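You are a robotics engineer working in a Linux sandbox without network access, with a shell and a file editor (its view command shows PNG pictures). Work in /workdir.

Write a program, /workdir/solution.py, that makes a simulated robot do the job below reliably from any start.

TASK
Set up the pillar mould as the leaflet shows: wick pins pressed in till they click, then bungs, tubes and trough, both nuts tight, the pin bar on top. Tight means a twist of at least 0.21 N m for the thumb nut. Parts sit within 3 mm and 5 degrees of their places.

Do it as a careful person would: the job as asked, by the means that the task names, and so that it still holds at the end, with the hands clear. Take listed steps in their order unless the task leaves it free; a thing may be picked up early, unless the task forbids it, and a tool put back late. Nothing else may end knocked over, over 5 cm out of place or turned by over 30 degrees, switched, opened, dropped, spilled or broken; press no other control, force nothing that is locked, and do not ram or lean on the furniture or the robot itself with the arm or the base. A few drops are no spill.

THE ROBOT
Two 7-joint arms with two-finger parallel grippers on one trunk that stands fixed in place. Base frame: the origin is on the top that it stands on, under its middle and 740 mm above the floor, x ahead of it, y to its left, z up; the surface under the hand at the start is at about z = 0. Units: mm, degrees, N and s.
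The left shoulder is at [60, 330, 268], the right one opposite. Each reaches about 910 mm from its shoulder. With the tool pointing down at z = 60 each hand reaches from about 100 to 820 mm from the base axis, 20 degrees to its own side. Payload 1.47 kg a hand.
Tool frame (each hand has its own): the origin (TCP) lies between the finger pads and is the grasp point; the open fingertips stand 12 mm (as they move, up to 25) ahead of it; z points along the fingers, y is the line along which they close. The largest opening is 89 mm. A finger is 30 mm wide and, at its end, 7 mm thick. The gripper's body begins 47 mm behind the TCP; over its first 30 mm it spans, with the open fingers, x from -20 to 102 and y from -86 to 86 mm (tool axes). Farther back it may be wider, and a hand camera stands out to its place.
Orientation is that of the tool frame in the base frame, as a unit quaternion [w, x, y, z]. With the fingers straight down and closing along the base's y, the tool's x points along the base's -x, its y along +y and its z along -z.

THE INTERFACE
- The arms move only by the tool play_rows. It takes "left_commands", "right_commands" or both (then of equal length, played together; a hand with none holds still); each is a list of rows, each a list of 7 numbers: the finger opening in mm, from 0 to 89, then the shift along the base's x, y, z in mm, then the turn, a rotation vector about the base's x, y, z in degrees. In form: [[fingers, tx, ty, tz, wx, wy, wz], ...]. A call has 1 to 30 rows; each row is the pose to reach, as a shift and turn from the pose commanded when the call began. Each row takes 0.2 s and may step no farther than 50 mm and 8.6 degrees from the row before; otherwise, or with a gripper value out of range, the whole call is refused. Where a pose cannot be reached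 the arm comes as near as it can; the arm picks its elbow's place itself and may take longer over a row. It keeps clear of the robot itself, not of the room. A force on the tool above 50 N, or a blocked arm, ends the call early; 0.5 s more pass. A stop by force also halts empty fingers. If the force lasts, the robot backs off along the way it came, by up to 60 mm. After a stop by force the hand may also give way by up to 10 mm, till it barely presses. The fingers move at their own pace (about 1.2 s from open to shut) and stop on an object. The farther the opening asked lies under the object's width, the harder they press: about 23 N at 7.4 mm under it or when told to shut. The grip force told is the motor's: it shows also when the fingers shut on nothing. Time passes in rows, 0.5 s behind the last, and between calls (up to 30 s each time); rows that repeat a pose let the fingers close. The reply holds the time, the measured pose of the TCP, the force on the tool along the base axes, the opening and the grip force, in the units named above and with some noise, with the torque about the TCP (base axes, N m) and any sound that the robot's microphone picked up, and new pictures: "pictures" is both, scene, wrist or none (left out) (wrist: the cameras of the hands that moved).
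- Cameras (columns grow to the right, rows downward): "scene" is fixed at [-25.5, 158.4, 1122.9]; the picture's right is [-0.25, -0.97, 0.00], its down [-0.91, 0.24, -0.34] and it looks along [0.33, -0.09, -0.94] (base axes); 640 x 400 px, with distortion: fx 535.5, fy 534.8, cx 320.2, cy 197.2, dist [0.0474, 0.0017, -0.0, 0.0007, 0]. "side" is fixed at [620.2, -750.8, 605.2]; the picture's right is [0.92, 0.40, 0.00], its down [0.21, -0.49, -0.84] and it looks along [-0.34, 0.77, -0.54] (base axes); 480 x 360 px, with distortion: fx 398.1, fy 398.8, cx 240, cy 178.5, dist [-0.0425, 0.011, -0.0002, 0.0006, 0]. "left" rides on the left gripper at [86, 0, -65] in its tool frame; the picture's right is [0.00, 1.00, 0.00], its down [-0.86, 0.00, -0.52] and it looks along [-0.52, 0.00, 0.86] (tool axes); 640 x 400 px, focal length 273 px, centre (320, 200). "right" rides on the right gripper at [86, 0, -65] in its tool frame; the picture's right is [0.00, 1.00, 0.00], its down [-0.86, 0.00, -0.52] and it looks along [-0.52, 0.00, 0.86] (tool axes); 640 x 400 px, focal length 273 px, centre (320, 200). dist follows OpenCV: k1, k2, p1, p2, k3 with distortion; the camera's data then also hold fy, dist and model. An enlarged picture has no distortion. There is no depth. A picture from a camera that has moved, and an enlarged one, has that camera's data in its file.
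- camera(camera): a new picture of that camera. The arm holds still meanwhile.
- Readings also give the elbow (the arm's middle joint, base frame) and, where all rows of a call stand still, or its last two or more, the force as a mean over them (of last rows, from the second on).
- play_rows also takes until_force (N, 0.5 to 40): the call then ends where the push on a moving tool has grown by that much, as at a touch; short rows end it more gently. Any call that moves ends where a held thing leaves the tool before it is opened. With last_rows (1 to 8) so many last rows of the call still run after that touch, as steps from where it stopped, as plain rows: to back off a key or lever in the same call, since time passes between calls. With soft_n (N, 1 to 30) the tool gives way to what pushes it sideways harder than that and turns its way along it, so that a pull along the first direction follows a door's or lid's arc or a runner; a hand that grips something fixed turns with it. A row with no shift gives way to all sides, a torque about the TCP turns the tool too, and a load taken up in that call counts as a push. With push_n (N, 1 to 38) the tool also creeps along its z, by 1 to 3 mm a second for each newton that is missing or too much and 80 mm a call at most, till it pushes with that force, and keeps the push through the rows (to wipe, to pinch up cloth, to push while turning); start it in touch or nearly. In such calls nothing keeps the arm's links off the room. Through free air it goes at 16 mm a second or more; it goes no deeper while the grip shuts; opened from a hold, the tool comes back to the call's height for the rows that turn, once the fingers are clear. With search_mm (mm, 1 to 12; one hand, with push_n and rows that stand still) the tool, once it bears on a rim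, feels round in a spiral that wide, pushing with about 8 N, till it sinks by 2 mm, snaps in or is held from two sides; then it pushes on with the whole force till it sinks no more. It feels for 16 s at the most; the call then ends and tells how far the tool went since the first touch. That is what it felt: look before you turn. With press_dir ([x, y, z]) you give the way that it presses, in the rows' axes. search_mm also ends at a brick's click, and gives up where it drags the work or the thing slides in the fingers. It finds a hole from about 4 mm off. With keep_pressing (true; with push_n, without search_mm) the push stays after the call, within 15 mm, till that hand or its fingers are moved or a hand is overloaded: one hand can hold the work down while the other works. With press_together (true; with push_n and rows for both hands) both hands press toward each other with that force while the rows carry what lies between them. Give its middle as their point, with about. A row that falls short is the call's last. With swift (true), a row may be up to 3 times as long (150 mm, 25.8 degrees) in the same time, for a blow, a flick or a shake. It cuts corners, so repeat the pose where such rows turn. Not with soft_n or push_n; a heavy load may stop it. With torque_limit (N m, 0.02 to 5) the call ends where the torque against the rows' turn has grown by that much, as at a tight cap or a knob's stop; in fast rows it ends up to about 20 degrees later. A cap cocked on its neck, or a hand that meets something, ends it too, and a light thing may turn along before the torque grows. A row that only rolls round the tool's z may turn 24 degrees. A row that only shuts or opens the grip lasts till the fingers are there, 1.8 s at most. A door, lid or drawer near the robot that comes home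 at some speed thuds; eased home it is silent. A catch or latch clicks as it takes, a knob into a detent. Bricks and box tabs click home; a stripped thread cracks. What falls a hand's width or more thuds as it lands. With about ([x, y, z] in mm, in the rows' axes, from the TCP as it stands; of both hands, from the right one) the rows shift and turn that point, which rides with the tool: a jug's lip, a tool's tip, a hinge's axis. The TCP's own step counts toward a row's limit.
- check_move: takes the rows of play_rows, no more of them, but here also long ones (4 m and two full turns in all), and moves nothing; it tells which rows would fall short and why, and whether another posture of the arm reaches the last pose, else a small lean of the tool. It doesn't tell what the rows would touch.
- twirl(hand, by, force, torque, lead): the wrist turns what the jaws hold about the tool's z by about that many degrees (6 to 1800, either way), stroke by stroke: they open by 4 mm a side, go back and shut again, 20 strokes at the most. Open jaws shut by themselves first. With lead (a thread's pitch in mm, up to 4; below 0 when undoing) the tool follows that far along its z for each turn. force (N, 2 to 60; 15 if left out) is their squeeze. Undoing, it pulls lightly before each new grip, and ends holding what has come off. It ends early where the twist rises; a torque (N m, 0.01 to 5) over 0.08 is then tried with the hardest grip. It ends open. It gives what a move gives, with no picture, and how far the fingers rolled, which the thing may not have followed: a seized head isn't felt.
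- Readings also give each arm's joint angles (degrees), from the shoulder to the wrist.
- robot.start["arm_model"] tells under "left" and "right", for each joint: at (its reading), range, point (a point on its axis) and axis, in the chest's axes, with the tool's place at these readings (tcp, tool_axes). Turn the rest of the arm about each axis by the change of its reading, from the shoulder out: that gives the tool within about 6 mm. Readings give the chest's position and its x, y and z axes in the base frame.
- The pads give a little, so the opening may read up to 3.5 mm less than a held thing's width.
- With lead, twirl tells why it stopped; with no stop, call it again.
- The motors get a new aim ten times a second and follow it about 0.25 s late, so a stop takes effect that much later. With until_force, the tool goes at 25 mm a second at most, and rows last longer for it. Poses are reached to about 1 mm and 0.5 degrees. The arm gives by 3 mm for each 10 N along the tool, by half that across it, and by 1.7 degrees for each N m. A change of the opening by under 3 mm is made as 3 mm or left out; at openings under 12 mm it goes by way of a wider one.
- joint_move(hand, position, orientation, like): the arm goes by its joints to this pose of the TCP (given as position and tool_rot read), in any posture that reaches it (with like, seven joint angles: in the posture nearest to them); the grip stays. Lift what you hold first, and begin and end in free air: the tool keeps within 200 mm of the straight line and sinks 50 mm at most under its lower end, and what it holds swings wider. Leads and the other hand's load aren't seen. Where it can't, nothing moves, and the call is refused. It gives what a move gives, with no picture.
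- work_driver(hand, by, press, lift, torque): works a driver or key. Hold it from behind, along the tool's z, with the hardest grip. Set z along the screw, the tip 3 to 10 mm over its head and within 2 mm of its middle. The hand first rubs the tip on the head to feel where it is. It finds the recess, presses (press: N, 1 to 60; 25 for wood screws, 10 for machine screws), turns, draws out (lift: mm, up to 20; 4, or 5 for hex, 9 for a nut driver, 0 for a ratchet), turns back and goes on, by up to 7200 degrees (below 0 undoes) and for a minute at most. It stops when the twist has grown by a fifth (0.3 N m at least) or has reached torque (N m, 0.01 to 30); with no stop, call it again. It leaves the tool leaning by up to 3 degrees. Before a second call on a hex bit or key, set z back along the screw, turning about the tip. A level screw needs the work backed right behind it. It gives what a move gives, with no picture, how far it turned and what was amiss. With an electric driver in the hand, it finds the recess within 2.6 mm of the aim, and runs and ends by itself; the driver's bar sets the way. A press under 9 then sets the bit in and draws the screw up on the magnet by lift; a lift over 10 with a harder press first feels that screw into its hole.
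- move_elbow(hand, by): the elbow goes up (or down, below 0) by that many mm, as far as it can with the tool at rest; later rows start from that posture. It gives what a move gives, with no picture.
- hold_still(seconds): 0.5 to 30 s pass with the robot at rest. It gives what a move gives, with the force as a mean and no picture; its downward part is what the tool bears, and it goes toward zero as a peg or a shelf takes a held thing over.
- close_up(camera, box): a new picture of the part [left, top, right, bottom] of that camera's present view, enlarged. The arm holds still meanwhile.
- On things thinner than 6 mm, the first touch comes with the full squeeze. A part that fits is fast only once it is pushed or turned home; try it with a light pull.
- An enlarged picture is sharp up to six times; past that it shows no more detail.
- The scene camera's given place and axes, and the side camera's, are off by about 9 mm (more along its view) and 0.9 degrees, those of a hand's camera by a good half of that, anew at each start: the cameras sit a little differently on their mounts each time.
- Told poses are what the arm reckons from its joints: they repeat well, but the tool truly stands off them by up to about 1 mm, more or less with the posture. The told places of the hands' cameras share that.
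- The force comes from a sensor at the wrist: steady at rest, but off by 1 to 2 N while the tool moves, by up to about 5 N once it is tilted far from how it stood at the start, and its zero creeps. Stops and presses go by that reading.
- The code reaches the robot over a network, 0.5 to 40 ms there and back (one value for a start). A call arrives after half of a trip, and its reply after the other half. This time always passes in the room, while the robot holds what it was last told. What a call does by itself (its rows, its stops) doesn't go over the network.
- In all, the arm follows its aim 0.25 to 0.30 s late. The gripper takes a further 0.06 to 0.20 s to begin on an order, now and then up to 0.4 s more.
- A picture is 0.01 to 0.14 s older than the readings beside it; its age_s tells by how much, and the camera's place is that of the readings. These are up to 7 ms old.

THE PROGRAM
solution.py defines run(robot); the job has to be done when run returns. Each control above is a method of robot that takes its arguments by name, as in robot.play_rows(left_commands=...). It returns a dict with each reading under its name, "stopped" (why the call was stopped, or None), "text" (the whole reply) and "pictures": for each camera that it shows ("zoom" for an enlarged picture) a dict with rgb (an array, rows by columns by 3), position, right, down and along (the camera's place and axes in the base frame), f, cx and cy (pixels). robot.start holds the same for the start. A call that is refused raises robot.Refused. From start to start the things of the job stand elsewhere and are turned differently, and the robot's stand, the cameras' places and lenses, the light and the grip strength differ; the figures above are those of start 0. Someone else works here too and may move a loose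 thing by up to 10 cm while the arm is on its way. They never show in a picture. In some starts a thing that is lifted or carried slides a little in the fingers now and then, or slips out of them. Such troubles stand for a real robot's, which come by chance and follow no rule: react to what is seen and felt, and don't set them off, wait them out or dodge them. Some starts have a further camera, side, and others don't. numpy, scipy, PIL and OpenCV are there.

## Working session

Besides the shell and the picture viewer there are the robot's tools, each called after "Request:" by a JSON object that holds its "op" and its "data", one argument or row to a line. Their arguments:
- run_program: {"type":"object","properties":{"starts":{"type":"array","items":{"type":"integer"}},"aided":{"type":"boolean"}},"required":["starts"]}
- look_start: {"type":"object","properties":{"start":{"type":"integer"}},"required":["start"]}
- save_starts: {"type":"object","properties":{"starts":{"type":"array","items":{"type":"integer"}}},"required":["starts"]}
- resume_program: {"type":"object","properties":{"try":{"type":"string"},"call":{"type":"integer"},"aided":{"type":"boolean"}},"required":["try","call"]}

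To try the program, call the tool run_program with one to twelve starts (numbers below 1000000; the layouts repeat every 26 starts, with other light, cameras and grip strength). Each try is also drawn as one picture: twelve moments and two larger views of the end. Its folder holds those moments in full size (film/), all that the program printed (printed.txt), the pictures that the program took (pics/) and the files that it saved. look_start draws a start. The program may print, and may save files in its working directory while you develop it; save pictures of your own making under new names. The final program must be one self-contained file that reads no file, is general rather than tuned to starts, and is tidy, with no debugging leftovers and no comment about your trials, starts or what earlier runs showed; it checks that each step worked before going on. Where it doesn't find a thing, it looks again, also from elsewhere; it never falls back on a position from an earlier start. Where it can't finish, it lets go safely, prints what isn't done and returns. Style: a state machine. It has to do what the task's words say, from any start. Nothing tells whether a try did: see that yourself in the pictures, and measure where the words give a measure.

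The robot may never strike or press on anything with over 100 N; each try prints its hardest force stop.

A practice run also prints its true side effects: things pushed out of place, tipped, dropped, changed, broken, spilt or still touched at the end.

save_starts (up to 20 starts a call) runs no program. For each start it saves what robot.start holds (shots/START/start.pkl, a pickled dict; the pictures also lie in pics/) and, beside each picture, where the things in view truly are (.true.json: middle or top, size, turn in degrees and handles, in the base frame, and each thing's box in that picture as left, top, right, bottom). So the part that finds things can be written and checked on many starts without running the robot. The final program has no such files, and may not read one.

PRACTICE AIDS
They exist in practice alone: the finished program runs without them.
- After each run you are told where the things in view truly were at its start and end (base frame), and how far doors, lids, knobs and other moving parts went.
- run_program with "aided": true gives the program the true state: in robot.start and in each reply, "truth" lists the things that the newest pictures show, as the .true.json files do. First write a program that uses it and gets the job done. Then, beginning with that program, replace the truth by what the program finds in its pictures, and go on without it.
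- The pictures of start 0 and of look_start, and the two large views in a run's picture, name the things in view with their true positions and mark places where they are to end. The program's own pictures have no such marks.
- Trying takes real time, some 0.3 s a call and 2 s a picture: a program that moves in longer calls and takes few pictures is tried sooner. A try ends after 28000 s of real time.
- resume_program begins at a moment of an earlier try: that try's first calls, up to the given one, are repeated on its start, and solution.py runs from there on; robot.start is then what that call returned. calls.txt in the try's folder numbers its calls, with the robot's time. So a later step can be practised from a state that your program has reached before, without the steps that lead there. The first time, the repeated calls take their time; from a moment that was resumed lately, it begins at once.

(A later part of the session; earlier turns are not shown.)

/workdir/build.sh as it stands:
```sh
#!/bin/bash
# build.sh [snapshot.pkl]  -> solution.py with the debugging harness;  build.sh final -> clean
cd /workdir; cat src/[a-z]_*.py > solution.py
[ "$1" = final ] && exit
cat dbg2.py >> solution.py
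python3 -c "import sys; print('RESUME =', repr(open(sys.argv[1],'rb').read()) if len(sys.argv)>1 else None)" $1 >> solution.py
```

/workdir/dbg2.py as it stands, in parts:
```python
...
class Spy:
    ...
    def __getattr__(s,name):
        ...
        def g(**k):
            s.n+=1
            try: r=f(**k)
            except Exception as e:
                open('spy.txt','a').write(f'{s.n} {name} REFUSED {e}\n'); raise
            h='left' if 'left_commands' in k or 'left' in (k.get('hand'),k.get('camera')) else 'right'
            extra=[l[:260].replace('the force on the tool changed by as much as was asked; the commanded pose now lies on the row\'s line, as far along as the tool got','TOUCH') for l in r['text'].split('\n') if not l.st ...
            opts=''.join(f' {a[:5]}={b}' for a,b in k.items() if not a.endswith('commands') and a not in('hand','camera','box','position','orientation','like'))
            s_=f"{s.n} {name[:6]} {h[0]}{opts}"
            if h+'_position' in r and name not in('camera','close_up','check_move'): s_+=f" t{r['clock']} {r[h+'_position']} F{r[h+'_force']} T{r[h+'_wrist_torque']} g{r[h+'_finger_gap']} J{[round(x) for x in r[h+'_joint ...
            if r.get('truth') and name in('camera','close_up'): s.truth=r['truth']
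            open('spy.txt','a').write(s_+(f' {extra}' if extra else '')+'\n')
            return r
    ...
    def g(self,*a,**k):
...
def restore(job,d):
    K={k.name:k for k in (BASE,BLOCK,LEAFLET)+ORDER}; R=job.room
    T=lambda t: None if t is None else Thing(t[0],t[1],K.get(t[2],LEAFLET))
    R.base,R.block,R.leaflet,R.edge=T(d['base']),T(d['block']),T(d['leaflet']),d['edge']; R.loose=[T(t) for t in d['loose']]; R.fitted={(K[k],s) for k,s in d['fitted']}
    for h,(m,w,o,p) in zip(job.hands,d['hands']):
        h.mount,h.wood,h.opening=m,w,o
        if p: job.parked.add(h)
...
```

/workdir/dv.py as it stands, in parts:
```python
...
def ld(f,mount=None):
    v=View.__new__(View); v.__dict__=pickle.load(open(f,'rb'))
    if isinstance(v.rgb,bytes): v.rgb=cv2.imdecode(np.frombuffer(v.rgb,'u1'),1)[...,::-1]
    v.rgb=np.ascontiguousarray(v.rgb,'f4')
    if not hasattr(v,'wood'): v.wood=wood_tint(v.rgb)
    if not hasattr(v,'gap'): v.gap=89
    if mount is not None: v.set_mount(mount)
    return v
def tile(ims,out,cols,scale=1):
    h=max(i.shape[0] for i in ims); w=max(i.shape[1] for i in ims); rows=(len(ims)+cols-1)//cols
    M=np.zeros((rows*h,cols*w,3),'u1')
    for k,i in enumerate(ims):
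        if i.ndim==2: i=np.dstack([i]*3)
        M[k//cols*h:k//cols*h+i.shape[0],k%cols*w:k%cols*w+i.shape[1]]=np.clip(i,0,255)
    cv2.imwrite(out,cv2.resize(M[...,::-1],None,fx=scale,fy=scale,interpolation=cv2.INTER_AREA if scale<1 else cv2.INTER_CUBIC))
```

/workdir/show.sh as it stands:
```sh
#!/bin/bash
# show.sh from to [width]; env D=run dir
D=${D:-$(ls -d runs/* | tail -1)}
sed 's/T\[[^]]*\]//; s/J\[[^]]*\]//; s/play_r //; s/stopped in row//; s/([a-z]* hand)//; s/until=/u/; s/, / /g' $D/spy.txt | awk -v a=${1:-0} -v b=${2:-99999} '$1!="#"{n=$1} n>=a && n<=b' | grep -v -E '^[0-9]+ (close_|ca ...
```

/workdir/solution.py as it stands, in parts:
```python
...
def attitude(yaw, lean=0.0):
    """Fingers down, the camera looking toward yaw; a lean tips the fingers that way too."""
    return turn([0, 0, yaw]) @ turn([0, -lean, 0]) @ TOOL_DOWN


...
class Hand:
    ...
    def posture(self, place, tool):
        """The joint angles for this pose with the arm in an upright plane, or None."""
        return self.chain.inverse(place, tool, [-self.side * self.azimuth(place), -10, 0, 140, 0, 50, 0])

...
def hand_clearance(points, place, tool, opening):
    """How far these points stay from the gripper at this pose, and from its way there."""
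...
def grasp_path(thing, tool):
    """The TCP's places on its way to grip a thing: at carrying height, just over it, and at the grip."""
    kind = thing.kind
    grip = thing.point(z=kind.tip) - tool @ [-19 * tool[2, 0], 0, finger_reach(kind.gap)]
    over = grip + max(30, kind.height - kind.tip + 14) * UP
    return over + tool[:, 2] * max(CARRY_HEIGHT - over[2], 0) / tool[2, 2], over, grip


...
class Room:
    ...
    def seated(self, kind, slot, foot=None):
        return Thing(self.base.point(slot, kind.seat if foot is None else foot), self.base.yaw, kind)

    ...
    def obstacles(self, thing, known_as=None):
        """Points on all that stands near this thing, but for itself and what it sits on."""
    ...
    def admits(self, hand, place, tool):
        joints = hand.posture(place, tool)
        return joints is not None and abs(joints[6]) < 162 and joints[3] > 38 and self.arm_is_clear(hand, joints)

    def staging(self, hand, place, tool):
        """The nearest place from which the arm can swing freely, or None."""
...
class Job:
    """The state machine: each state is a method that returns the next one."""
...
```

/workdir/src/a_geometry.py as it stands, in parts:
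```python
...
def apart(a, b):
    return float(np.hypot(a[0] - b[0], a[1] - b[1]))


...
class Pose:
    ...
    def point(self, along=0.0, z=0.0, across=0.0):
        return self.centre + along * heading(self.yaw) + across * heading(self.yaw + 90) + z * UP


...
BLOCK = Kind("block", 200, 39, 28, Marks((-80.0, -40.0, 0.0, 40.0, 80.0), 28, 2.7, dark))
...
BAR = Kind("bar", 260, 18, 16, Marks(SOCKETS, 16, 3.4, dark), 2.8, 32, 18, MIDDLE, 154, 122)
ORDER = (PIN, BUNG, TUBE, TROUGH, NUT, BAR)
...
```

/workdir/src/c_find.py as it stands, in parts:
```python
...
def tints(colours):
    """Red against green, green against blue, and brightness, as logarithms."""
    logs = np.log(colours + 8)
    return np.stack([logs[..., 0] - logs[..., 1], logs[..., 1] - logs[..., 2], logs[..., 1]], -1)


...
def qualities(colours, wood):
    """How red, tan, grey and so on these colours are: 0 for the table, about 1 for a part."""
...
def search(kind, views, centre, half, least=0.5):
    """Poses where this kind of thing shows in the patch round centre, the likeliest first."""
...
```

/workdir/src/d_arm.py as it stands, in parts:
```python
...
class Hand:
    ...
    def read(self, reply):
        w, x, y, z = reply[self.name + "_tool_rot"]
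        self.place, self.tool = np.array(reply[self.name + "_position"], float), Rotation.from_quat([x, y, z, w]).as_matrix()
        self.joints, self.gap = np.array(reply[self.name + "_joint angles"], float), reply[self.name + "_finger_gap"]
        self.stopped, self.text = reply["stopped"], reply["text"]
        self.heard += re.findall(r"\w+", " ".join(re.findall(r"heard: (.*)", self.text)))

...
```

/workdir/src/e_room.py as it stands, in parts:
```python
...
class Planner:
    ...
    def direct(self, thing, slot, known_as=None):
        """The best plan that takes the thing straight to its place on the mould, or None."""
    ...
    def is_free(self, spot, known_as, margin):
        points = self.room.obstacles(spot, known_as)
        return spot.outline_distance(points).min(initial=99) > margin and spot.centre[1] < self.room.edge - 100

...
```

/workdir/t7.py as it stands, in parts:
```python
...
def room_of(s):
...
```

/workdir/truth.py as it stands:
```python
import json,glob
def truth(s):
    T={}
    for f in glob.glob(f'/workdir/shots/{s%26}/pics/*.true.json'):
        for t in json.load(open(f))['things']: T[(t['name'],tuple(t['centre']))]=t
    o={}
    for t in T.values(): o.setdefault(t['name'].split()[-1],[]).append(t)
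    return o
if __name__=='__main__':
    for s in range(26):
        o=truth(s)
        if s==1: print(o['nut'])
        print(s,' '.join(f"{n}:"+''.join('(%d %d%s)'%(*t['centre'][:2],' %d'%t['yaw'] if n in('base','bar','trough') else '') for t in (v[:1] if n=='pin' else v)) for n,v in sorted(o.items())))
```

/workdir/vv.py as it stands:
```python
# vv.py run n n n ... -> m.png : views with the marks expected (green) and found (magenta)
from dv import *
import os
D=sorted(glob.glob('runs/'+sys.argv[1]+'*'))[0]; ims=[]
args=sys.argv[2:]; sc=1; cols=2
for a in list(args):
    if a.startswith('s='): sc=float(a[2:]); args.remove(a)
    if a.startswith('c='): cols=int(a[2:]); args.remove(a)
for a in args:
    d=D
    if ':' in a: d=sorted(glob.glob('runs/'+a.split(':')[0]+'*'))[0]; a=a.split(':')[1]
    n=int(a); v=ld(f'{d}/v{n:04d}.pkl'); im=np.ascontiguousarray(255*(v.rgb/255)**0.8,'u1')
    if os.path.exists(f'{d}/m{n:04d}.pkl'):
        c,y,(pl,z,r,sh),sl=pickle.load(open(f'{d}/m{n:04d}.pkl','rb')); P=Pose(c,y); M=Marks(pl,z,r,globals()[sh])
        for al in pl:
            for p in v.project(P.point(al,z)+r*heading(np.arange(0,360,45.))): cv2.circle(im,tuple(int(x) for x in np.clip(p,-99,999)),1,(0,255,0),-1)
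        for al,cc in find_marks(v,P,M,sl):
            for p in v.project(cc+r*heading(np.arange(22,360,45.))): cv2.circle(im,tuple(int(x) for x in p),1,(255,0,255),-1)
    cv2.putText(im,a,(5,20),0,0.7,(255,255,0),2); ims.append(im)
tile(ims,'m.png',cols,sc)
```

```bash
cd /workdir && cat dv.py && sed -i "s/'left joints','right joints',/'left joints','right joints','head pan',/" dbg2.py && ./build.sh && cat > t10.py <<'F'
from dv import *
import solution as S
class FR:
    def __init__(s,st): s.start=st
def load(run,n):
    D=sorted(glob.glob('runs/'+run+'*'))[0]; s=int(D.split('start')[1])
    st=pickle.load(open(f'shots/{s%26}/start.pkl','rb')); J=S.Job(FR(st)); S.restore(J,pickle.load(open(f'{D}/s{n:04d}.pkl','rb'))); return J
if __name__=='__main__':
    J=load('030_start3',556); R=J.room; P=J.planner
    print(R.edge,R.base,R.leaflet,[(t.kind.name,t.centre,t.yaw) for t in R.loose])
    th=[t for t in R.loose if t.kind is S.TROUGH][0]; here=R.obstacles(th,th); tg=R.seated(S.TROUGH,0)
    for h in J.hands:
        for yaw in (th.yaw,th.yaw+180):
            tool=attitude(yaw); hi,ov,g=S.grasp_path(th,tool)
            print(h.name,yaw,S.hand_clearance(here,g,tool,66),R.admits(h,g,tool),R.admits(h,hi,tool),h.posture(g,tool),R.staging(h,hi,tool))
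        for yaw in (tg.yaw,tg.yaw+180):
            tool=attitude(yaw); hi,ov,g=S.grasp_path(tg,tool)
            print('  fit',h.name,yaw,R.admits(h,g,tool),R.admits(h,hi,tool),h.posture(g,tool),R.staging(h,hi,tool))
F
python3 t10.py
```

```text
import pickle,glob,sys,time
for f in sorted(glob.glob('/workdir/src/[a-z]_*.py')): exec(compile(open(f).read(),f,'exec'))
from truth import truth
np.set_printoptions(precision=2,suppress=True,linewidth=170)
def ld(f,mount=None):
    v=View.__new__(View); v.__dict__=pickle.load(open(f,'rb'))
    if isinstance(v.rgb,bytes): v.rgb=cv2.imdecode(np.frombuffer(v.rgb,'u1'),1)[...,::-1]
    v.rgb=np.ascontiguousarray(v.rgb,'f4')
    if not hasattr(v,'wood'): v.wood=wood_tint(v.rgb)
    if not hasattr(v,'gap'): v.gap=89
    if mount is not None: v.set_mount(mount)
    return v
def tile(ims,out,cols,scale=1):
    h=max(i.shape[0] for i in ims); w=max(i.shape[1] for i in ims); rows=(len(ims)+cols-1)//cols
    M=np.zeros((rows*h,cols*w,3),'u1')
    for k,i in enumerate(ims):
        if i.ndim==2: i=np.dstack([i]*3)
        M[k//cols*h:k//cols*h+i.shape[0],k%cols*w:k%cols*w+i.shape[1]]=np.clip(i,0,255)
    cv2.imwrite(out,cv2.resize(M[...,::-1],None,fx=scale,fy=scale,interpolation=cv2.INTER_AREA if scale<1 else cv2.INTER_CUBIC))
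820.0 Thing(centre=array([329.59, 201.15,   0.  ]), yaw=np.float64(90.21040320380047), kind=Kind(name='base', length=360, width=90, height=12, marks=Marks(places=(-100.0, -50.0, 0.0, 50.0, 100.0), z=22, radius=5.3, shade=<function bright at 0x7fdf7ae87ce0>), tip=0.0, opening=0.0, gap=0.0, slots=(), above=0.0, seat=0.0)) Thing(centre=array([529.5, 227.5,   0. ]), yaw=90.0, kind=Kind(name='leaflet', length=425, width=24, height=0, marks=None, tip=0.0, opening=0.0, gap=0.0, slots=(), above=0.0, seat=0.0)) [('trough', array([219., 196.,   0.]), 95.0), ('bar', array([474., 196.,   0.]), 92.5), ('nut', array([ 262., -244.,    0.]), 0.0), ('nut', array([ 365.5, -136. ,    0. ]), 0.0)]
left 95.0 15.341722264468004 False True None [264.94 157.41 275.  ]
left 275.0 15.341722264468004 False True None [264.94 157.41 275.  ]
  fit left 90.21040320380047 True True [ 25.51 -25.81  -0.01 158.81  -0.01  47.   -64.3 ] [329.59 201.15 275.  ]
  fit left 270.21040320380047 True True [ 25.51 -25.81   0.01 158.81   0.    47.   115.71] [329.59 201.15 275.  ]
right 95.0 15.341722264468004 False False [ 73.15  31.62  -0.01 109.55   0.03  38.83 158.16] [260.06 152.25 275.  ]
right 275.0 15.341722264468004 False False [ 73.15  31.6    0.   109.54   0.01  38.87 -21.81] [260.06 152.25 275.  ]
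  fit right 90.21040320380047 True True [ 63.07  29.39  -0.01  93.29   0.01  57.32 152.88] [329.59 201.15 275.  ]
  fit right 270.21040320380047 True True [ 63.07  29.38  -0.    93.3    0.01  57.32 -27.11] [329.59 201.15 275.  ]
```

```bash
cd /workdir && python3 - <<'F'
from truth import truth
for s in range(26):
    o=truth(s); b=o['base'][0]['centre']
    f=lambda n:' '.join('(%d %d %d)'%(*t['centre'][:2],t['yaw']%180) for t in o.get(n,[]))
    print(s,'base',f('base'),'trough',f('trough'),'bar',f('bar'),'nut',f('nut'),'pin(%d %d)'%tuple(sum(t['centre'][k] for t in o['pin'])/len(o['pin']) for k in (0,1)))
F
python3 - <<'F'
import pickle
st=pickle.load(open('/workdir/shots/3/start.pkl','rb')); print(st['arm_model']['left']['range'])
F
```

```text
0 base (340 82 86) trough (195 10 80) bar (466 124 91) nut  pin(230 364)
1 base (337 -126 92) trough (218 -100 89) bar (445 -89 93) nut (420 -423 85) (437 -267 76) pin(145 186)
2 base (362 229 93) trough (158 80 102) bar (459 177 97) nut  pin(266 525)
3 base (330 200 90) trough (220 198 95) bar (472 196 92) nut  pin(258 574)
4 base (339 -92 90) trough (226 -148 89) bar (448 -180 76) nut  pin(181 201)
5 base (347 184 92) trough (244 144 92) bar (454 151 80) nut  pin(245 524)
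6 base (333 200 90) trough (230 189 90) bar (420 142 90) nut  pin(279 584)
7 base (336 -109 91) trough (135 -67 95) bar (435 -62 94) nut  pin(268 227)
8 base (298 37 86) trough (179 -63 89) bar (388 121 91) nut  pin(190 378)
9 base (315 85 95) trough (124 -87 95) bar (505 366 168) nut  pin(290 508)
10 base (348 58 98) trough (228 80 91) bar (464 -166 95) nut  pin(255 504)
11 base (330 50 90) trough (235 50 90) bar (428 74 83) nut  pin(282 389)
12 base (323 -8 90) trough (224 20 92) bar (423 -98 83) nut  pin(238 372)
13 base (324 96 91) trough (229 80 89) bar (128 -1 86) nut  pin(213 490)
14 base (327 70 91) trough (235 100 90) bar (436 79 82) nut  pin(347 498)
15 base (340 -121 90) trough (225 -143 89) bar (414 -148 89) nut  pin(121 143)
16 base (284 157 90) trough (185 138 91) bar (379 179 79) nut  pin(222 530)
17 base (344 191 85) trough (222 119 96) bar (443 230 88) nut  pin(223 474)
18 base (333 217 88) trough (235 200 90) bar (432 202 84) nut  pin(263 554)
19 base (330 -87 93) trough (226 -77 89) bar (456 -147 91) nut  pin(310 318)
20 base (334 2 86) trough (229 22 89) bar (428 -28 86) nut  pin(288 350)
21 base (334 16 90) trough (155 31 68) bar (435 -61 81) nut  pin(163 371)
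22 base (340 -79 89) trough (152 -58 72) bar (455 -50 94) nut  pin(269 289)
23 base (296 34 80) trough (119 -79 96) bar (420 101 82) nut  pin(258 374)
24 base (339 162 94) trough (235 200 90) bar (454 211 85) nut  pin(180 581)
25 base (286 57 88) trough (136 43 91) bar (396 -41 75) nut  pin(290 404)
[[-175.0, 175.0], [-116.0, 118.0], [-175.0, 175.0], [-3.0, 181.0], [-175.0, 175.0], [-95.0, 178.0], [-175.0, 175.0]]
```

```bash
cd /workdir && cat > t11.py <<'F'
import sys; sys.argv=sys.argv[:1]
exec(open('t7.py').read())
for s,k in ((15,BAR),(8,BAR)):
    J=room_of(s); R=J.room; P=J.planner
    for kk in ORDER:
        if kk is k: break
        R.fitted|={(kk,sl) for sl in kk.slots}; R.loose=[t for t in R.loose if t.kind is not kk]
    thing=[t for t in R.loose if t.kind is k][0]
    pushed = replace(thing, kind=replace(thing.kind, tip=thing.kind.marks.z, opening=0.0, gap=0.0)); here=R.obstacles(thing,thing)
    way=max((1,-1),key=lambda way: apart(thing.point(across=way), R.base.centre))
    for d in range(0,70,10):
        spot=replace(thing,centre=thing.point(across=way*d)); on=P.direct(spot,0,thing)
        print(s,d,P.is_free(spot,thing,4),on and round(on.room,1),[[round(hand_clearance(here,grasp_path(replace(pushed,centre=spot.centre),attitude(thing.yaw+w,l))[2],attitude(thing.yaw+w,l),0),1) for w in (90,-90)] for l in (0,-15,15)])
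F
python3 t11.py
```

```text
15 0 True None [[-1.6, -16.4], [-13.6, -0.4], [12.8, -5.9]]
15 10 True None [[1.8, -15.4], [-13.4, -0.0], [8.3, -8.9]]
15 20 True None [[11.8, -14.1], [-12.8, 2.5], [2.4, -14.7]]
15 30 True 11.4 [[19.2, -12.8], [-3.3, 5.1], [-6.5, -13.4]]
15 40 True 14.0 [[12.2, -13.1], [6.3, 7.7], [-12.8, -13.7]]
15 50 True 14.0 [[2.4, -10.1], [15.9, 13.6], [-14.9, -14.0]]
15 60 True 8.4 [[-1.3, -0.2], [23.2, 20.8], [-15.9, -15.2]]
8 0 True None [[1.3, -15.3], [-14.0, -0.9], [3.0, -9.4]]
8 10 True None [[10.6, -14.0], [-12.7, 2.2], [-3.3, -14.7]]
8 20 True 10.9 [[14.9, -12.6], [-3.8, 4.8], [-9.1, -15.9]]
8 30 True 14.0 [[6.3, -13.3], [5.2, 7.4], [-15.0, -15.8]]
8 40 True 12.0 [[1.2, -10.7], [14.8, 12.7], [-16.1, -14.7]]
8 50 True 4.3 [[-7.0, -1.4], [18.2, 16.1], [-15.3, -15.3]]
8 60 True None [[-10.4, 8.6], [11.0, 7.9], [-15.6, -16.4]]
```

```bash
cd /workdir && sed -i "s/s\/J\\\\\[\[^\]\]\*\\\\\]\/\/;/&/" show.sh && python3 - <<'F'
s=open('/workdir/show.sh').read()
if 'head pan' not in s: s=s.replace("sed '","sed -E \"s/'head pan tilt: [^']*',? ?//; s/ \\\\[\\\\]\\$//\" $D/spy.txt | sed '",1).replace("' $D/spy.txt | awk","' | awk")
open('/workdir/show.sh','w').write(s)
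F
cat show.sh; D=runs/030_start3 ./show.sh 318 372 170; ./brief.sh 030_start3
```

```text
#!/bin/bash
# show.sh from to [width]; env D=run dir
D=${D:-$(ls -d runs/* | tail -1)}
sed -E "s/'head pan tilt: [^']*',? ?//; s/ \\[\\]\$//" $D/spy.txt | sed 's/T\[[^]]*\]//; s/J\[[^]]*\]//; s/play_r //; s/stopped in row//; s/([a-z]* hand)//; s/until=/u/; s/, / /g' | awk -v a=${1:-0} -v b=${2:-99999} '$1!="#"{n=$1} n>=a && n<=b' | grep -v -E '^[0-9]+ (close_|camera|check_) [lr]$' | cut -c1-${3:-150}
318 l t487.3 [198.2 534.0 274.6] F[-0.8 1.2 2.0]  g42.4  ['head pan tilt: [12.4 63.5]']
   # search bung 319 (139.6 522.7 0 0.0) (138.1 429.7 0 0.0)
   # > approach -> grasp
321 l u4.0 t494.0 [161.0 469.6 146.8] F[-0.8 1.1 2.1]  g42.4  ['head pan tilt: [12.4 63.5]']
322 l u4.0 t498.3 [136.9 428.8 65.6] F[-1.0 1.0 2.1]  g42.4  ['head pan tilt: [12.4 63.5]']
   # marks 323 r2.25 0:0.4,0.2
324 l t499.1 [137.7 429.1 65.6] F[-1.0 1.0 2.0]  g42.4  ['head pan tilt: [12.4 63.5]']
325 l u3 t501.9 [138.2 428.8 35.5] F[-0.8 1.2 2.0]  g42.4  ['head pan tilt: [12.4 63.5]']
326 l t503.4 [138.0 429.1 35.6] F[-0.8 1.0 2.4]  g20.8  ['head pan tilt: [12.4 63.5]']
   # > grasp -> lift
   # marks 327 r2.25 NONE
328 l t504.6 [137.2 429.4 65.2] F[-0.8 1.0 1.6]  g22.0  ['head pan tilt: [12.4 63.5]']
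329 l t506.6 [198.0 534.0 275.2] F[-0.6 1.3 1.8]  g20.8  ['head pan tilt: [12.4 63.5]']
   # hold [13.9  0.  33.1] 120.03
   # > lift -> set_down
330 l t507.5 [214.7 559.2 274.9] F[-0.9 1.1 1.8]  g20.8  ['head pan tilt: [12.4 63.5]']
331 joint_ l t508.8 [232.3 683.8 275.0] F[-0.9 0.9 1.7]  g20.8  ['head pan tilt: [12.4 63.5]']
332 l t509.5 [233.2 684.0 274.8] F[-0.8 0.9 1.8]  g20.8  ['head pan tilt: [12.4 63.5]']
   # marks 333 r2.25 NONE
   # slid None
334 l u4.0 t516.1 [195.3 619.6 146.4] F[-0.8 1.0 1.7]  g20.8  ['head pan tilt: [12.4 63.5]']
335 l u4.0 t520.5 [172.5 579.3 65.6] F[-0.8 1.0 1.8]  g20.8  ['head pan tilt: [12.4 63.5]']
336 l u3 t524.5 [172.3 578.4 35.9] F[-0.7 0.9 2.4]  g20.8  ['head pan tilt: [12.4 63.5]' ' 17 : TOUCH']
337 l t525.8 [172.3 578.4 35.9] F[-0.9 1.0 2.1]  g42.0  ['head pan tilt: [12.4 63.5]']
338 l t526.7 [172.5 579.2 65.1] F[-0.9 1.1 1.7]  g42.0  ['head pan tilt: [12.4 63.5]']
339 l t528.6 [232.2 683.9 274.8] F[-1.1 0.8 1.7]  g42.0  ['head pan tilt: [12.4 63.5]']
   # > set_down -> choose
   # PLAN bung 50.0 left (170.0 574.5 0 0.0) lean 0.0 yaw 240 120 room 14.0 spot None real 804
   # > choose -> approach
340 joint_ l t530.5 [169.9 574.4 274.7] F[0.0 0.0 0.3]  g42.0  ['head pan tilt: [12.4 63.5]']
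341 l t531.3 [170.3 574.6 275.1] F[0.1 -0.3 0.4]  g42.0  ['head pan tilt: [12.4 63.5]']
342 l t532.2 [170.3 574.6 275.1] F[0.0 -0.3 0.4]  g42.0  ['head pan tilt: [12.4 63.5]']
   # search bung 343 (140.0 526.5 0 0.0) (170.0 579.0 0 0.0)
   # > approach -> grasp
345 l u4.0 t538.9 [170.2 574.6 127.8] F[0.0 -0.2 0.3]  g42.0  ['head pan tilt: [12.4 63.5]']
346 l u4.0 t542.0 [169.9 574.1 64.2] F[0.0 0.0 0.3]  g42.0  ['head pan tilt: [12.4 63.5]']
   # marks 347 r2.25 0:0.0,0.2
348 l t542.8 [170.0 574.2 64.2] F[-0.1 -0.3 0.2]  g42.0  ['head pan tilt: [12.4 63.5]']
349 l u3 t545.6 [170.1 574.9 33.6] F[-0.2 -0.4 0.3]  g42.0  ['head pan tilt: [12.4 63.5]']
350 l t547.1 [170.2 574.9 34.1] F[0.4 -0.7 2.3]  g21.6  ['head pan tilt: [12.4 63.5]']
   # > grasp -> lift
   # marks 351 r2.25 NONE
352 l t548.5 [169.9 575.2 63.9] F[0.0 -0.1 0.1]  g21.6  ['head pan tilt: [12.4 63.5]']
353 l t550.3 [169.9 574.4 275.0] F[0.0 -0.1 0.0]  g21.6  ['head pan tilt: [12.4 63.5]']
   # hold [-0.1 -0.  34.1] 120.16
   # > lift -> carry
354 joint_ l t552.6 [330.2 249.6 274.9] F[-0.1 -0.1 0.0]  g21.2  ['head pan tilt: [12.4 63.5]']
355 l t553.4 [329.8 250.6 274.9] F[-0.1 -0.1 0.1]  g21.2  ['head pan tilt: [12.4 63.5]']
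   # marks 356 r2.25 NONE
   # slid None
357 l u4.0 t557.6 [330.1 249.9 185.5] F[-0.2 -0.4 0.4]  g21.2  ['head pan tilt: [12.4 63.5]']
   # marks 358 r5.3 50:0.5,-0.0 100:0.5,-0.0
   # > carry -> feed
359 l t558.4 [330.3 249.8 186.0] F[-0.1 -0.4 0.3]  g21.2  ['head pan tilt: [12.4 63.5]']
360 l u4.0 t559.2 [330.3 249.8 186.0] F[-0.1 -0.3 0.3]  g21.2  ['head pan tilt: [12.4 63.5]']
361 l t559.9 [331.1 250.2 186.0] F[-0.2 -0.4 0.2]  g21.2  ['head pan tilt: [12.4 63.5]']
362 l u2 t563.3 [330.6 250.3 157.8] F[0.0 -0.2 0.1]  g27.2  ['head pan tilt: [12.4 63.5]' 'heard: pop']
   # > feed -> let_go
363 l t564.6 [330.6 250.3 157.8] F[0.1 -0.2 0.1]  g36.8  ['head pan tilt: [12.4 63.5]']
364 l t565.5 [330.0 250.6 190.3] F[-0.2 -0.1 0.0]  g36.8  ['head pan tilt: [12.4 63.5]' 'heard: snap thud']
366 l t566.8 [329.6 250.9 274.5] F[0.0 -0.3 0.1]  g36.8  ['head pan tilt: [12.4 63.5]']
   # > let_go -> choose
   # PLAN bung 100.0 left (138.5 517.5 0 0.0) lean -15.0 yaw 150 270 room 14.0 spot (170.0 575.3 0 0.0) real 871
   # > choose -> approach
367 joint_ l t569.6 [171.1 581.6 275.5] F[-0.4 0.8 -0.1]  g36.8  ['head pan tilt: [12.4 63.5]']
368 l t570.7 [87.4 545.7 275.2] F[-0.5 0.5 -0.2]  g36.8  ['head pan tilt: [12.4 63.5]']
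369 l t571.9 [88.8 546.1 274.8] F[-0.3 0.3 -0.2]  g42.0  ['head pan tilt: [12.4 63.5]']
   # search bung 370 (137.0 522.0 0 0.0)
   # > approach -> grasp
372 l u4.0 t578.5 [121.5 527.1 131.5] F[-0.6 0.6 -0.1]  g42.0  ['head pan tilt: [12.4 63.5]']
== 030_start3
64: pin -100 l (258 455) T115.1 pppp SNAP@91
96: pin -50 l (260 495) T122.8 T115.7 ppp SNAP@123
128: pin 0 l (260 535) T122.9 T116.2 pppp SNAP@155
160: pin 50 l (259 574) T122.6 T115.4 pppp SNAP@187
192: pin 100 l (259 614) T114.7 pppp SNAP@216
221: bung -100 l (318 566) nomark@233 nomark@238 THUD@245
248: bung -50 l (352 646) nomark@260 nomark@265
275: bung 0 l (432 368) nomark@287 nomark@292
302: bung 50 l (138 423) lean-30 RELAY SHORT@312 [grasp->choose]
314: bung 50 l (135 425) lean30 RELAY nomark@327 nomark@333 T35.9
339: bung 50 l (170 574) nomark@351 nomark@356 POP@362 SNAP, THUD@364
366: bung 100 l (138 518) lean-15 RELAY nomark@378 nomark@384 T35.1
390: bung 100 l (170 576) nomark@403 nomark@408
418: tube 100 l (420 140) T108.1
445: tube 50 l (465 22) slid(-1.0,-0.5,0.0)@461 T107.8
472: tube 0 l (118 -30) T108.1
500: tube -50 r (442 -114) T107.5
529: tube -100 r (406 -260) slid(0.7,-0.3,0.0)@545 T108.0 no-bung@561 no-bung@597 no-bung@633 END real 1428
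```

```bash
cd /workdir && sed -i 's/^sed -E "s\/.head pan tilt: \[^.\]\*.,? ?\/\/; s\/ \\\\\[\\\\\]\\$\/\/"/XX/' show.sh && cat > show.sh <<'F'
#!/bin/bash
# show.sh from to [width]; env D=run dir
D=${D:-$(ls -d runs/* | tail -1)}
sed -E "s/.head pan tilt: \[[^]]*\].,? ?//; s/ \[\]$//" $D/spy.txt | sed 's/T\[[^]]*\]//; s/J\[[^]]*\]//; s/play_r //; s/stopped in row//; s/([a-z]* hand)//; s/until=/u/; s/, / /g' | awk -v a=${1:-0} -v b=${2:-99999} '$1!="#"{n=$1} n>=a && n<=b' | grep -v -E '^[0-9]+ (close_|camera|check_) [lr]$' | cut -c1-${3:-150}
F
python3 vv.py 030_start3 347 356 358 365 s=0.7; grep -E "^36[0-4] " runs/030_start3/spy.txt | cut -c1-170
```

```text
360 play_r l until=4.0 t559.2 [330.3, 249.8, 186.0] F[-0.1, -0.3, 0.3] T[0.05, -0.02, 0.03] g21.2 J[16, -36, 0, 156, 0, 60, -43] ['head pan, tilt: [12.4, 63.5]']
361 play_r l t559.9 [331.1, 250.2, 186.0] F[-0.2, -0.4, 0.2] T[0.05, -0.03, 0.02] g21.2 J[16, -36, 0, 156, 0, 60, -43] ['head pan, tilt: [12.4, 63.5]']
362 play_r l until=2 t563.3 [330.6, 250.3, 157.8] F[0.0, -0.2, 0.1] T[0.03, 0.0, 0.02] g27.2 J[16, -33, 0, 159, 0, 54, -43] ['head pan, tilt: [12.4, 63.5]', 'heard: pop']
363 play_r l t564.6 [330.6, 250.3, 157.8] F[0.1, -0.2, 0.1] T[0.03, 0.0, 0.02] g36.8 J[16, -33, 0, 159, 0, 54, -43] ['head pan, tilt: [12.4, 63.5]']
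364 play_r l t565.5 [330.0, 250.6, 190.3] F[-0.2, -0.1, 0.0] T[0.01, -0.01, 0.02] g36.8 J[16, -37, 0, 156, 0, 61, -43] ['head pan, tilt: [12.4, 63.5]', 'heard: snap, thud
```

View /workdir/m.png

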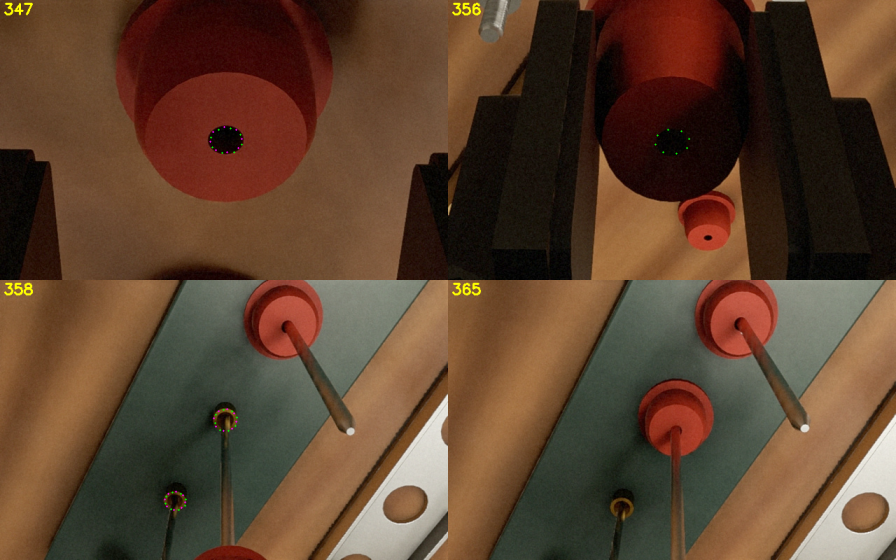

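```bash
cd /workdir && sed -i 's/s\/.head pan tilt: /s\/.head pan, tilt: /' show.sh; D=runs/030_start3 ./show.sh 241 246 170;  D=runs/030_start3 ./show.sh 268 273 170;  D=runs/030_start3 ./show.sh 296 300 170; D=runs/030_start3 ./show.sh 412 416 170; grep -l -E "pop" runs/*/spy.txt runs/*/printed.txt; cat runs/030_start3/printed.txt | tail; sed -n 360,366p runs/030_start3/calls.txt | cut -c1-250
```

```text
241 l t372.2 [330.0 99.5 187.0] F[0.2 0.0 0.0]  g20.8 
242 l u4.0 t372.9 [330.5 99.7 186.9] F[0.0 0.1 0.0]  g20.8 
243 l t373.7 [330.3 99.7 186.9] F[0.0 0.1 -0.1]  g20.8 
244 l u2 t377.2 [330.7 99.9 158.7] F[0.1 0.2 0.1]  g27.2 
   # > feed -> let_go
245 l t378.4 [330.7 100.0 158.6] F[0.1 0.1 0.2]  g36.8  ['heard: thud']
246 l t379.3 [330.4 100.5 189.7] F[0.1 0.0 0.0]  g36.8 
268 l t411.5 [330.4 150.3 186.5] F[0.1 0.0 0.3]  g20.8 
269 l u4.0 t412.3 [330.4 150.3 186.5] F[0.1 -0.1 0.3]  g20.8 
270 l t413.0 [330.4 150.3 186.5] F[0.1 0.0 0.3]  g20.8 
271 l u2 t416.4 [330.7 150.1 158.7] F[0.0 -0.1 0.1]  g26.8 
   # > feed -> let_go
272 l t417.7 [330.7 150.1 158.6] F[0.1 0.0 0.4]  g36.8 
273 l t418.7 [330.9 150.0 190.9] F[0.7 0.1 0.4]  g36.8 
296 l u4.0 t449.6 [329.7 200.8 186.6] F[0.1 0.0 0.3]  g20.0 
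297 l t450.4 [329.7 200.8 186.6] F[0.1 -0.1 0.3]  g20.0 
298 l u2 t453.7 [329.8 200.5 158.7] F[0.0 0.0 0.4]  g26.0 
   # > feed -> let_go
299 l t455.1 [330.1 200.4 159.8] F[-0.1 0.0 0.4]  g37.2 
300 l t456.0 [330.1 200.5 190.4] F[0.2 -0.2 0.3]  g37.2 
412 l u4.0 t644.4 [330.4 299.9 187.2] F[-0.3 -0.1 0.3]  g21.2 
413 l t645.2 [330.2 300.8 187.1] F[-0.2 -0.2 0.4]  g21.2 
414 l u2 t648.7 [329.8 300.7 158.0] F[-0.1 -0.2 0.3]  g26.8 
   # > feed -> let_go
415 l t649.9 [329.9 300.7 158.2] F[-0.1 -0.1 0.5]  g36.8 
416 l t650.8 [330.1 300.6 189.9] F[-0.3 -0.1 0.3]  g36.8 
runs/012_start0/spy.txt
runs/013_start0/spy.txt
runs/014_start0/spy.txt
runs/015_start0/spy.txt
runs/030_start3/spy.txt
Stopped: no trough is within reach
Not done: trough at +0, nut at -160, nut at +160, bar at +0
360 559.2 s play_rows
361 559.9 s play_rows
362 563.3 s play_rows
363 564.6 s play_rows
364 565.5 s play_rows
365 565.6 s close_up
366 566.8 s play_rows
```

```bash
cd /workdir && D=runs/030_start3 ./show.sh 84 93 130; D=runs/030_start3 ./show.sh 116 124 130; ./brief.sh 030_start0;  D=runs/030_start0 ./show.sh 215 290 130 | grep -v -E "search|# >" | tail -42
```

```text
84 l t137.9 [330.6 100.0 179.7] F[-0.1 0.0 -0.1]  g4.0 
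85 l u4.0 t140.5 [330.1 100.0 130.1] F[-0.1 -0.1 -0.3]  g4.0 
86 l t141.2 [330.1 100.0 130.1] F[0.0 -0.1 -0.2]  g4.0 
87 l u3 t143.9 [330.7 99.6 115.1] F[-0.2 0.0 0.3]  g4.0  [' 10 : TOUCH']
   # > feed -> press
88 l push_=6 t145.2 [330.7 98.9 115.0] F[-0.5 0.3 5.9]  g4.0 
89 l push_=10 t146.6 [331.2 99.3 115.1] F[-1.7 -0.3 9.7]  g4.0 
90 l push_=13 t147.9 [330.9 98.8 115.0] F[-1.2 0.2 11.3]  g4.0 
91 l push_=15 t149.3 [330.6 100.3 114.1] F[-0.7 -2.0 13.8]  g4.0  ['heard: snap']
92 l t151.5 [330.8 99.2 114.1] F[-0.1 0.0 0.0]  g24.0 
93 l t152.3 [330.2 100.2 131.7] F[0.0 -0.1 -0.3]  g24.0 
   # > press -> let_go
116 l t186.8 [330.5 150.2 130.5] F[-0.1 -0.2 -0.2]  g4.0 
117 l u3 t188.7 [330.9 150.4 122.8] F[-0.1 0.0 -0.2]  g4.0  [' 7 : TOUCH']
118 l t189.5 [330.6 150.4 130.3] F[-0.1 -0.2 -0.3]  g4.0 
119 l t190.2 [329.4 151.2 130.2] F[-0.2 -0.3 -0.3]  g4.0 
120 l u3 t192.6 [329.7 151.4 115.7] F[-0.2 -0.2 0.9]  g4.0  [' 9 : TOUCH']
   # > feed -> press
121 l push_=6 t194.0 [329.9 151.4 115.6] F[-1.1 0.0 6.4]  g4.0 
122 l push_=10 t195.3 [330.1 151.1 115.5] F[-1.6 0.7 10.4]  g4.0 
123 l push_=13 t196.7 [330.8 149.6 114.7] F[-1.8 -2.6 11.4]  g4.0  ['heard: snap']
124 l t198.4 [330.7 149.5 114.7] F[-0.1 -0.1 0.0]  g24.0 
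== 030_start0
64: pin -100 l (238 237) T115.4 pppp SNAP@91
96: pin -50 l (236 287) lean-15 T115.1 ppppp SNAP@125
130: pin 0 l (234 325) lean-15 T115.5 ppppp SNAP@159
164: pin 50 l (232 365) lean-15 [approach->choose]
168: pin 50 l (238 296) lean-15 [approach->choose]
173: pin 50 l (237 407) T121.8 T121.4 T122.8 T120.4 ppppppp SNAP@211
216: pin 100 l (232 364) lean-15 T116.2 ppppppppppp END real 566
216 l t339.6 [344.4 133.5 275.2] F[-0.3 0.4 -0.3]  g24.0 
   # PLAN pin 100.0 left (231.6 363.9 6 94.1) lean -15.0 yaw 304 117 room 14.0 spot None real 471
217 joint_ l t343.8 [336.4 347.6 275.0] F[0.0 0.6 -0.1]  g24.0 
218 l t345.0 [247.0 341.3 274.7] F[-0.6 0.6 -0.2]  g24.0 
219 l t346.0 [246.8 341.5 274.8] F[-0.1 0.6 -0.1]  g24.0 
222 l u4.0 t350.9 [232.7 362.8 180.0] F[-0.4 0.7 0.0]  g24.0 
   # marks 223 r2.7 80:1.0,1.4
224 l t351.8 [232.8 363.7 179.8] F[-0.3 0.5 -0.5]  g24.0 
225 l u3 t357.1 [233.5 363.4 109.0] F[-0.1 0.6 -0.2]  g24.0 
226 l t358.7 [233.5 363.4 109.0] F[-0.5 0.8 -0.2]  g4.1 
227 l t361.0 [232.9 363.8 180.5] F[-0.5 0.7 -0.5]  g4.1 
228 l t362.1 [247.5 342.8 275.1] F[-0.2 0.7 -0.3]  g4.1 
   # hold [-24.8   0.  100. ] 150.09
229 l t363.3 [338.5 349.0 275.3] F[-0.5 0.6 -0.3]  g4.1 
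230 joint_ l t367.6 [345.6 184.3 275.4] F[0.0 0.0 -0.1]  g4.1 
231 l t368.3 [345.5 184.4 275.4] F[-0.1 -0.2 -0.3]  g4.1 
   # slid None
232 l u4.0 t372.9 [344.5 184.2 180.1] F[-0.1 -0.5 -0.4]  g4.1 
   # marks 233 r5.3 50:-0.0,-0.1 100:0.1,-0.1
234 l t373.8 [344.7 184.3 179.9] F[-0.1 -0.1 -0.1]  g4.1 
235 l u4.0 t376.3 [344.9 184.0 130.3] F[0.0 -0.3 0.3]  g4.1 
236 l t377.1 [345.1 183.9 130.7] F[0.0 -0.4 0.2]  g4.1 
237 l u3 t379.6 [345.6 183.3 116.2] F[0.1 -0.5 0.6]  g4.1  [' 9 : TOUCH']
238 l t380.9 [345.6 183.3 116.2] F[-0.1 -0.1 0.2]  g24.0 
239 l t381.9 [345.7 183.4 117.7] F[0.0 0.2 -0.2]  g24.0 
240 l t383.5 [345.7 183.3 117.7] F[-0.1 0.4 0.0]  g4.1 
241 l push_=6 t384.8 [347.2 181.7 116.9] F[-0.8 -0.1 5.7]  g4.1 
242 l push_=10 t386.2 [347.2 181.8 116.8] F[-1.1 0.0 10.7]  g4.1 
243 l push_=13 t387.6 [346.5 181.6 116.9] F[-0.4 -0.3 14.1]  g4.1 
244 l push_=15 t389.0 [345.3 184.3 115.7] F[0.3 -1.2 13.3]  g3.6 
245 l push_=15 t390.3 [346.3 182.7 111.9] F[-2.7 2.8 15.5]  g3.6 
246 l push_=16 t391.7 [344.3 185.2 108.5] F[0.4 -0.4 10.7]  g4.1 
247 l push_=16 t393.1 [346.7 180.8 103.4] F[-3.0 3.7 13.5]  g4.1 
248 l push_=20 t394.4 [347.0 181.4 99.2] F[-4.1 1.8 20.4]  g4.1 
249 l push_=22 t395.8 [346.5 182.8 99.3] F[-2.2 -3.1 22.2]  g4.1 
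250 l push_=22 t397.2 [346.5 181.6 99.0] F[-2.4 1.9 21.6]  g4.1 
251 l push_=25 t398.6 [346.4 181.9 98.9] F[-2.5 0.6 25.1]  g4.1 
252 l t400.1 [340.9 184.9 262.0] F[0.0 0.2 -0.3]  g4.1 
253 joint_ l t402.2 [350.4 575.3 380.1] F[0.1 0.2 -0.4]  g4.1 
254 l t403.0 [351.1 574.3 380.5] F[0.0 0.0 -0.5]  g4.1 
   # END real 566
```

```bash
cd /workdir && D=runs/030_start0 ./show.sh 164 178 170 | grep -E "search|PLAN"; python3 vv.py 030_start0 168 173 s=0.75
```

```text
   # PLAN pin 50.0 left (232.2 364.8 6 94.0) lean -15.0 yaw 304 116 room 14.0 spot None real 357
   # search block 168 (245.1 256.9 0 100.0)
   # PLAN pin 50.0 left (238.1 296.3 6 100.0) lean -15.0 yaw 310 116 room 14.0 spot None real 365
   # search block 173 (237.1 326.9 0 90.0)
   # PLAN pin 50.0 left (237.1 406.9 6 90.0) lean 0.0 yaw 240 116 room 14.0 spot None real 373
   # search block 178 (235.1 321.9 0 92.5)
```

View /workdir/m.png

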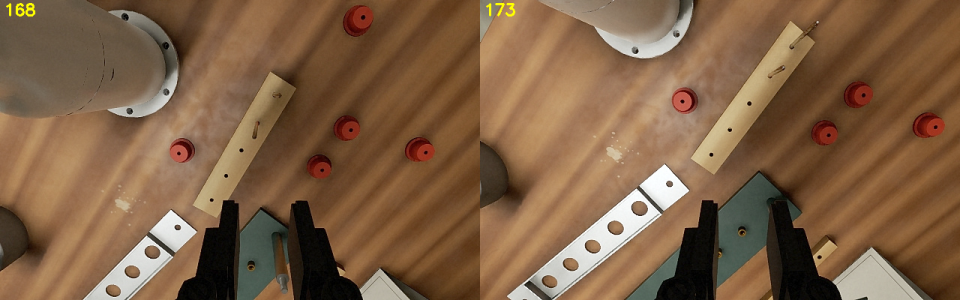

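```bash
cd /workdir && cat t6.py; cat > t12.py <<'F'
from dv import *
ims=[]
for n in (168,173):
    v=ld(f'runs/030_start0/v{n:04d}.pkl'); q=qualities(cv2.GaussianBlur(v.rgb,(0,0),1),v.wood); print(v.wood)
    ims+=[255*np.clip(np.dstack([q['tan'],q['green'],q['grey']]),0,1)]
    print(search(BLOCK,[v],np.array([234.,323,0]),115,0.2))
tile(ims,'m.png',2,0.7)
F
python3 t12.py
```

```text
from dv import *
M=pickle.load(open('mounts.pkl','rb')); ims=[]
for s in (1,2,3,4,9,13):
    V=[]
    for n in ('left','right'):
        W=[ld(f,M[s,n]) for f in sorted(glob.glob(f'runs/019_start{s}/s_{n}_*.pkl'))]
        w=np.median([v.wood[:2] for v in W],0)
        for v in W: v.wood[:2]=w
        V+=W
        if n=='left': print(s,'edge',[table_edge(W[:k]) for k in range(1,len(W)+1)],[v.tcp.round() for v in W][:2])
    T=truth(s); t=time.time()
    for k in (BASE,LEAFLET,TROUGH,BAR,BLOCK,BUNG,TUBE,NUT):
        F=search(k,V,np.array([330,50,0]),(380,760))
        tr=T.get(k.name,[])
        print('  ',k.name,' '.join('(%d %d%s)%s'%(*p.centre[:2],' %d'%p.yaw if k.long else '','' if any(apart(p.centre,q['centre'])<9 for q in tr) else '?') for p in F))
    print(time.time()-t)
[0.38 0.44 4.33]
[Pose(centre=array([244., 255.,   0.]), yaw=97.5)]
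[0.38 0.44 4.51]
[Pose(centre=array([238., 327.,   0.]), yaw=90.0)]
```

View /workdir/m.png

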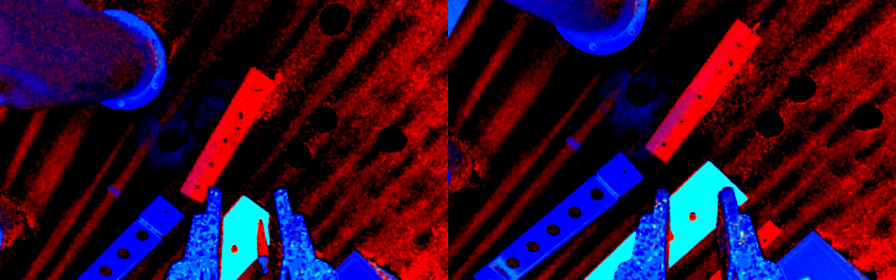

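```bash
cd /workdir && cat > t12.py <<'F'
from dv import *
ims=[]
for f in ['030_start0/v0168','030_start0/v0069','030_start3/v0069','030_start3/v0133']:
    try: v=ld(f'runs/{f}.pkl')
    except Exception as e:
        n=int(f[-4:]); c=[g for g in sorted(glob.glob(f'runs/{f[:-6]}/v*.pkl')) if int(g[-8:-4])>=n-1][0]; v=ld(c)
    t=tints(cv2.GaussianBlur(v.rgb,(0,0),1.5)); hue=t[...,1]-t[...,0]*v.wood[1]/v.wood[0]
    ims+=[np.clip(128+hue*400,0,255), np.clip(128+(t[...,2]-v.wood[2])*150,0,255),np.clip(128+(v.wood[0]-t[...,0])*400,0,255)]
tile(ims,'m.png',3,0.5)
F
python3 t12.py
```

```text
(no output)
```

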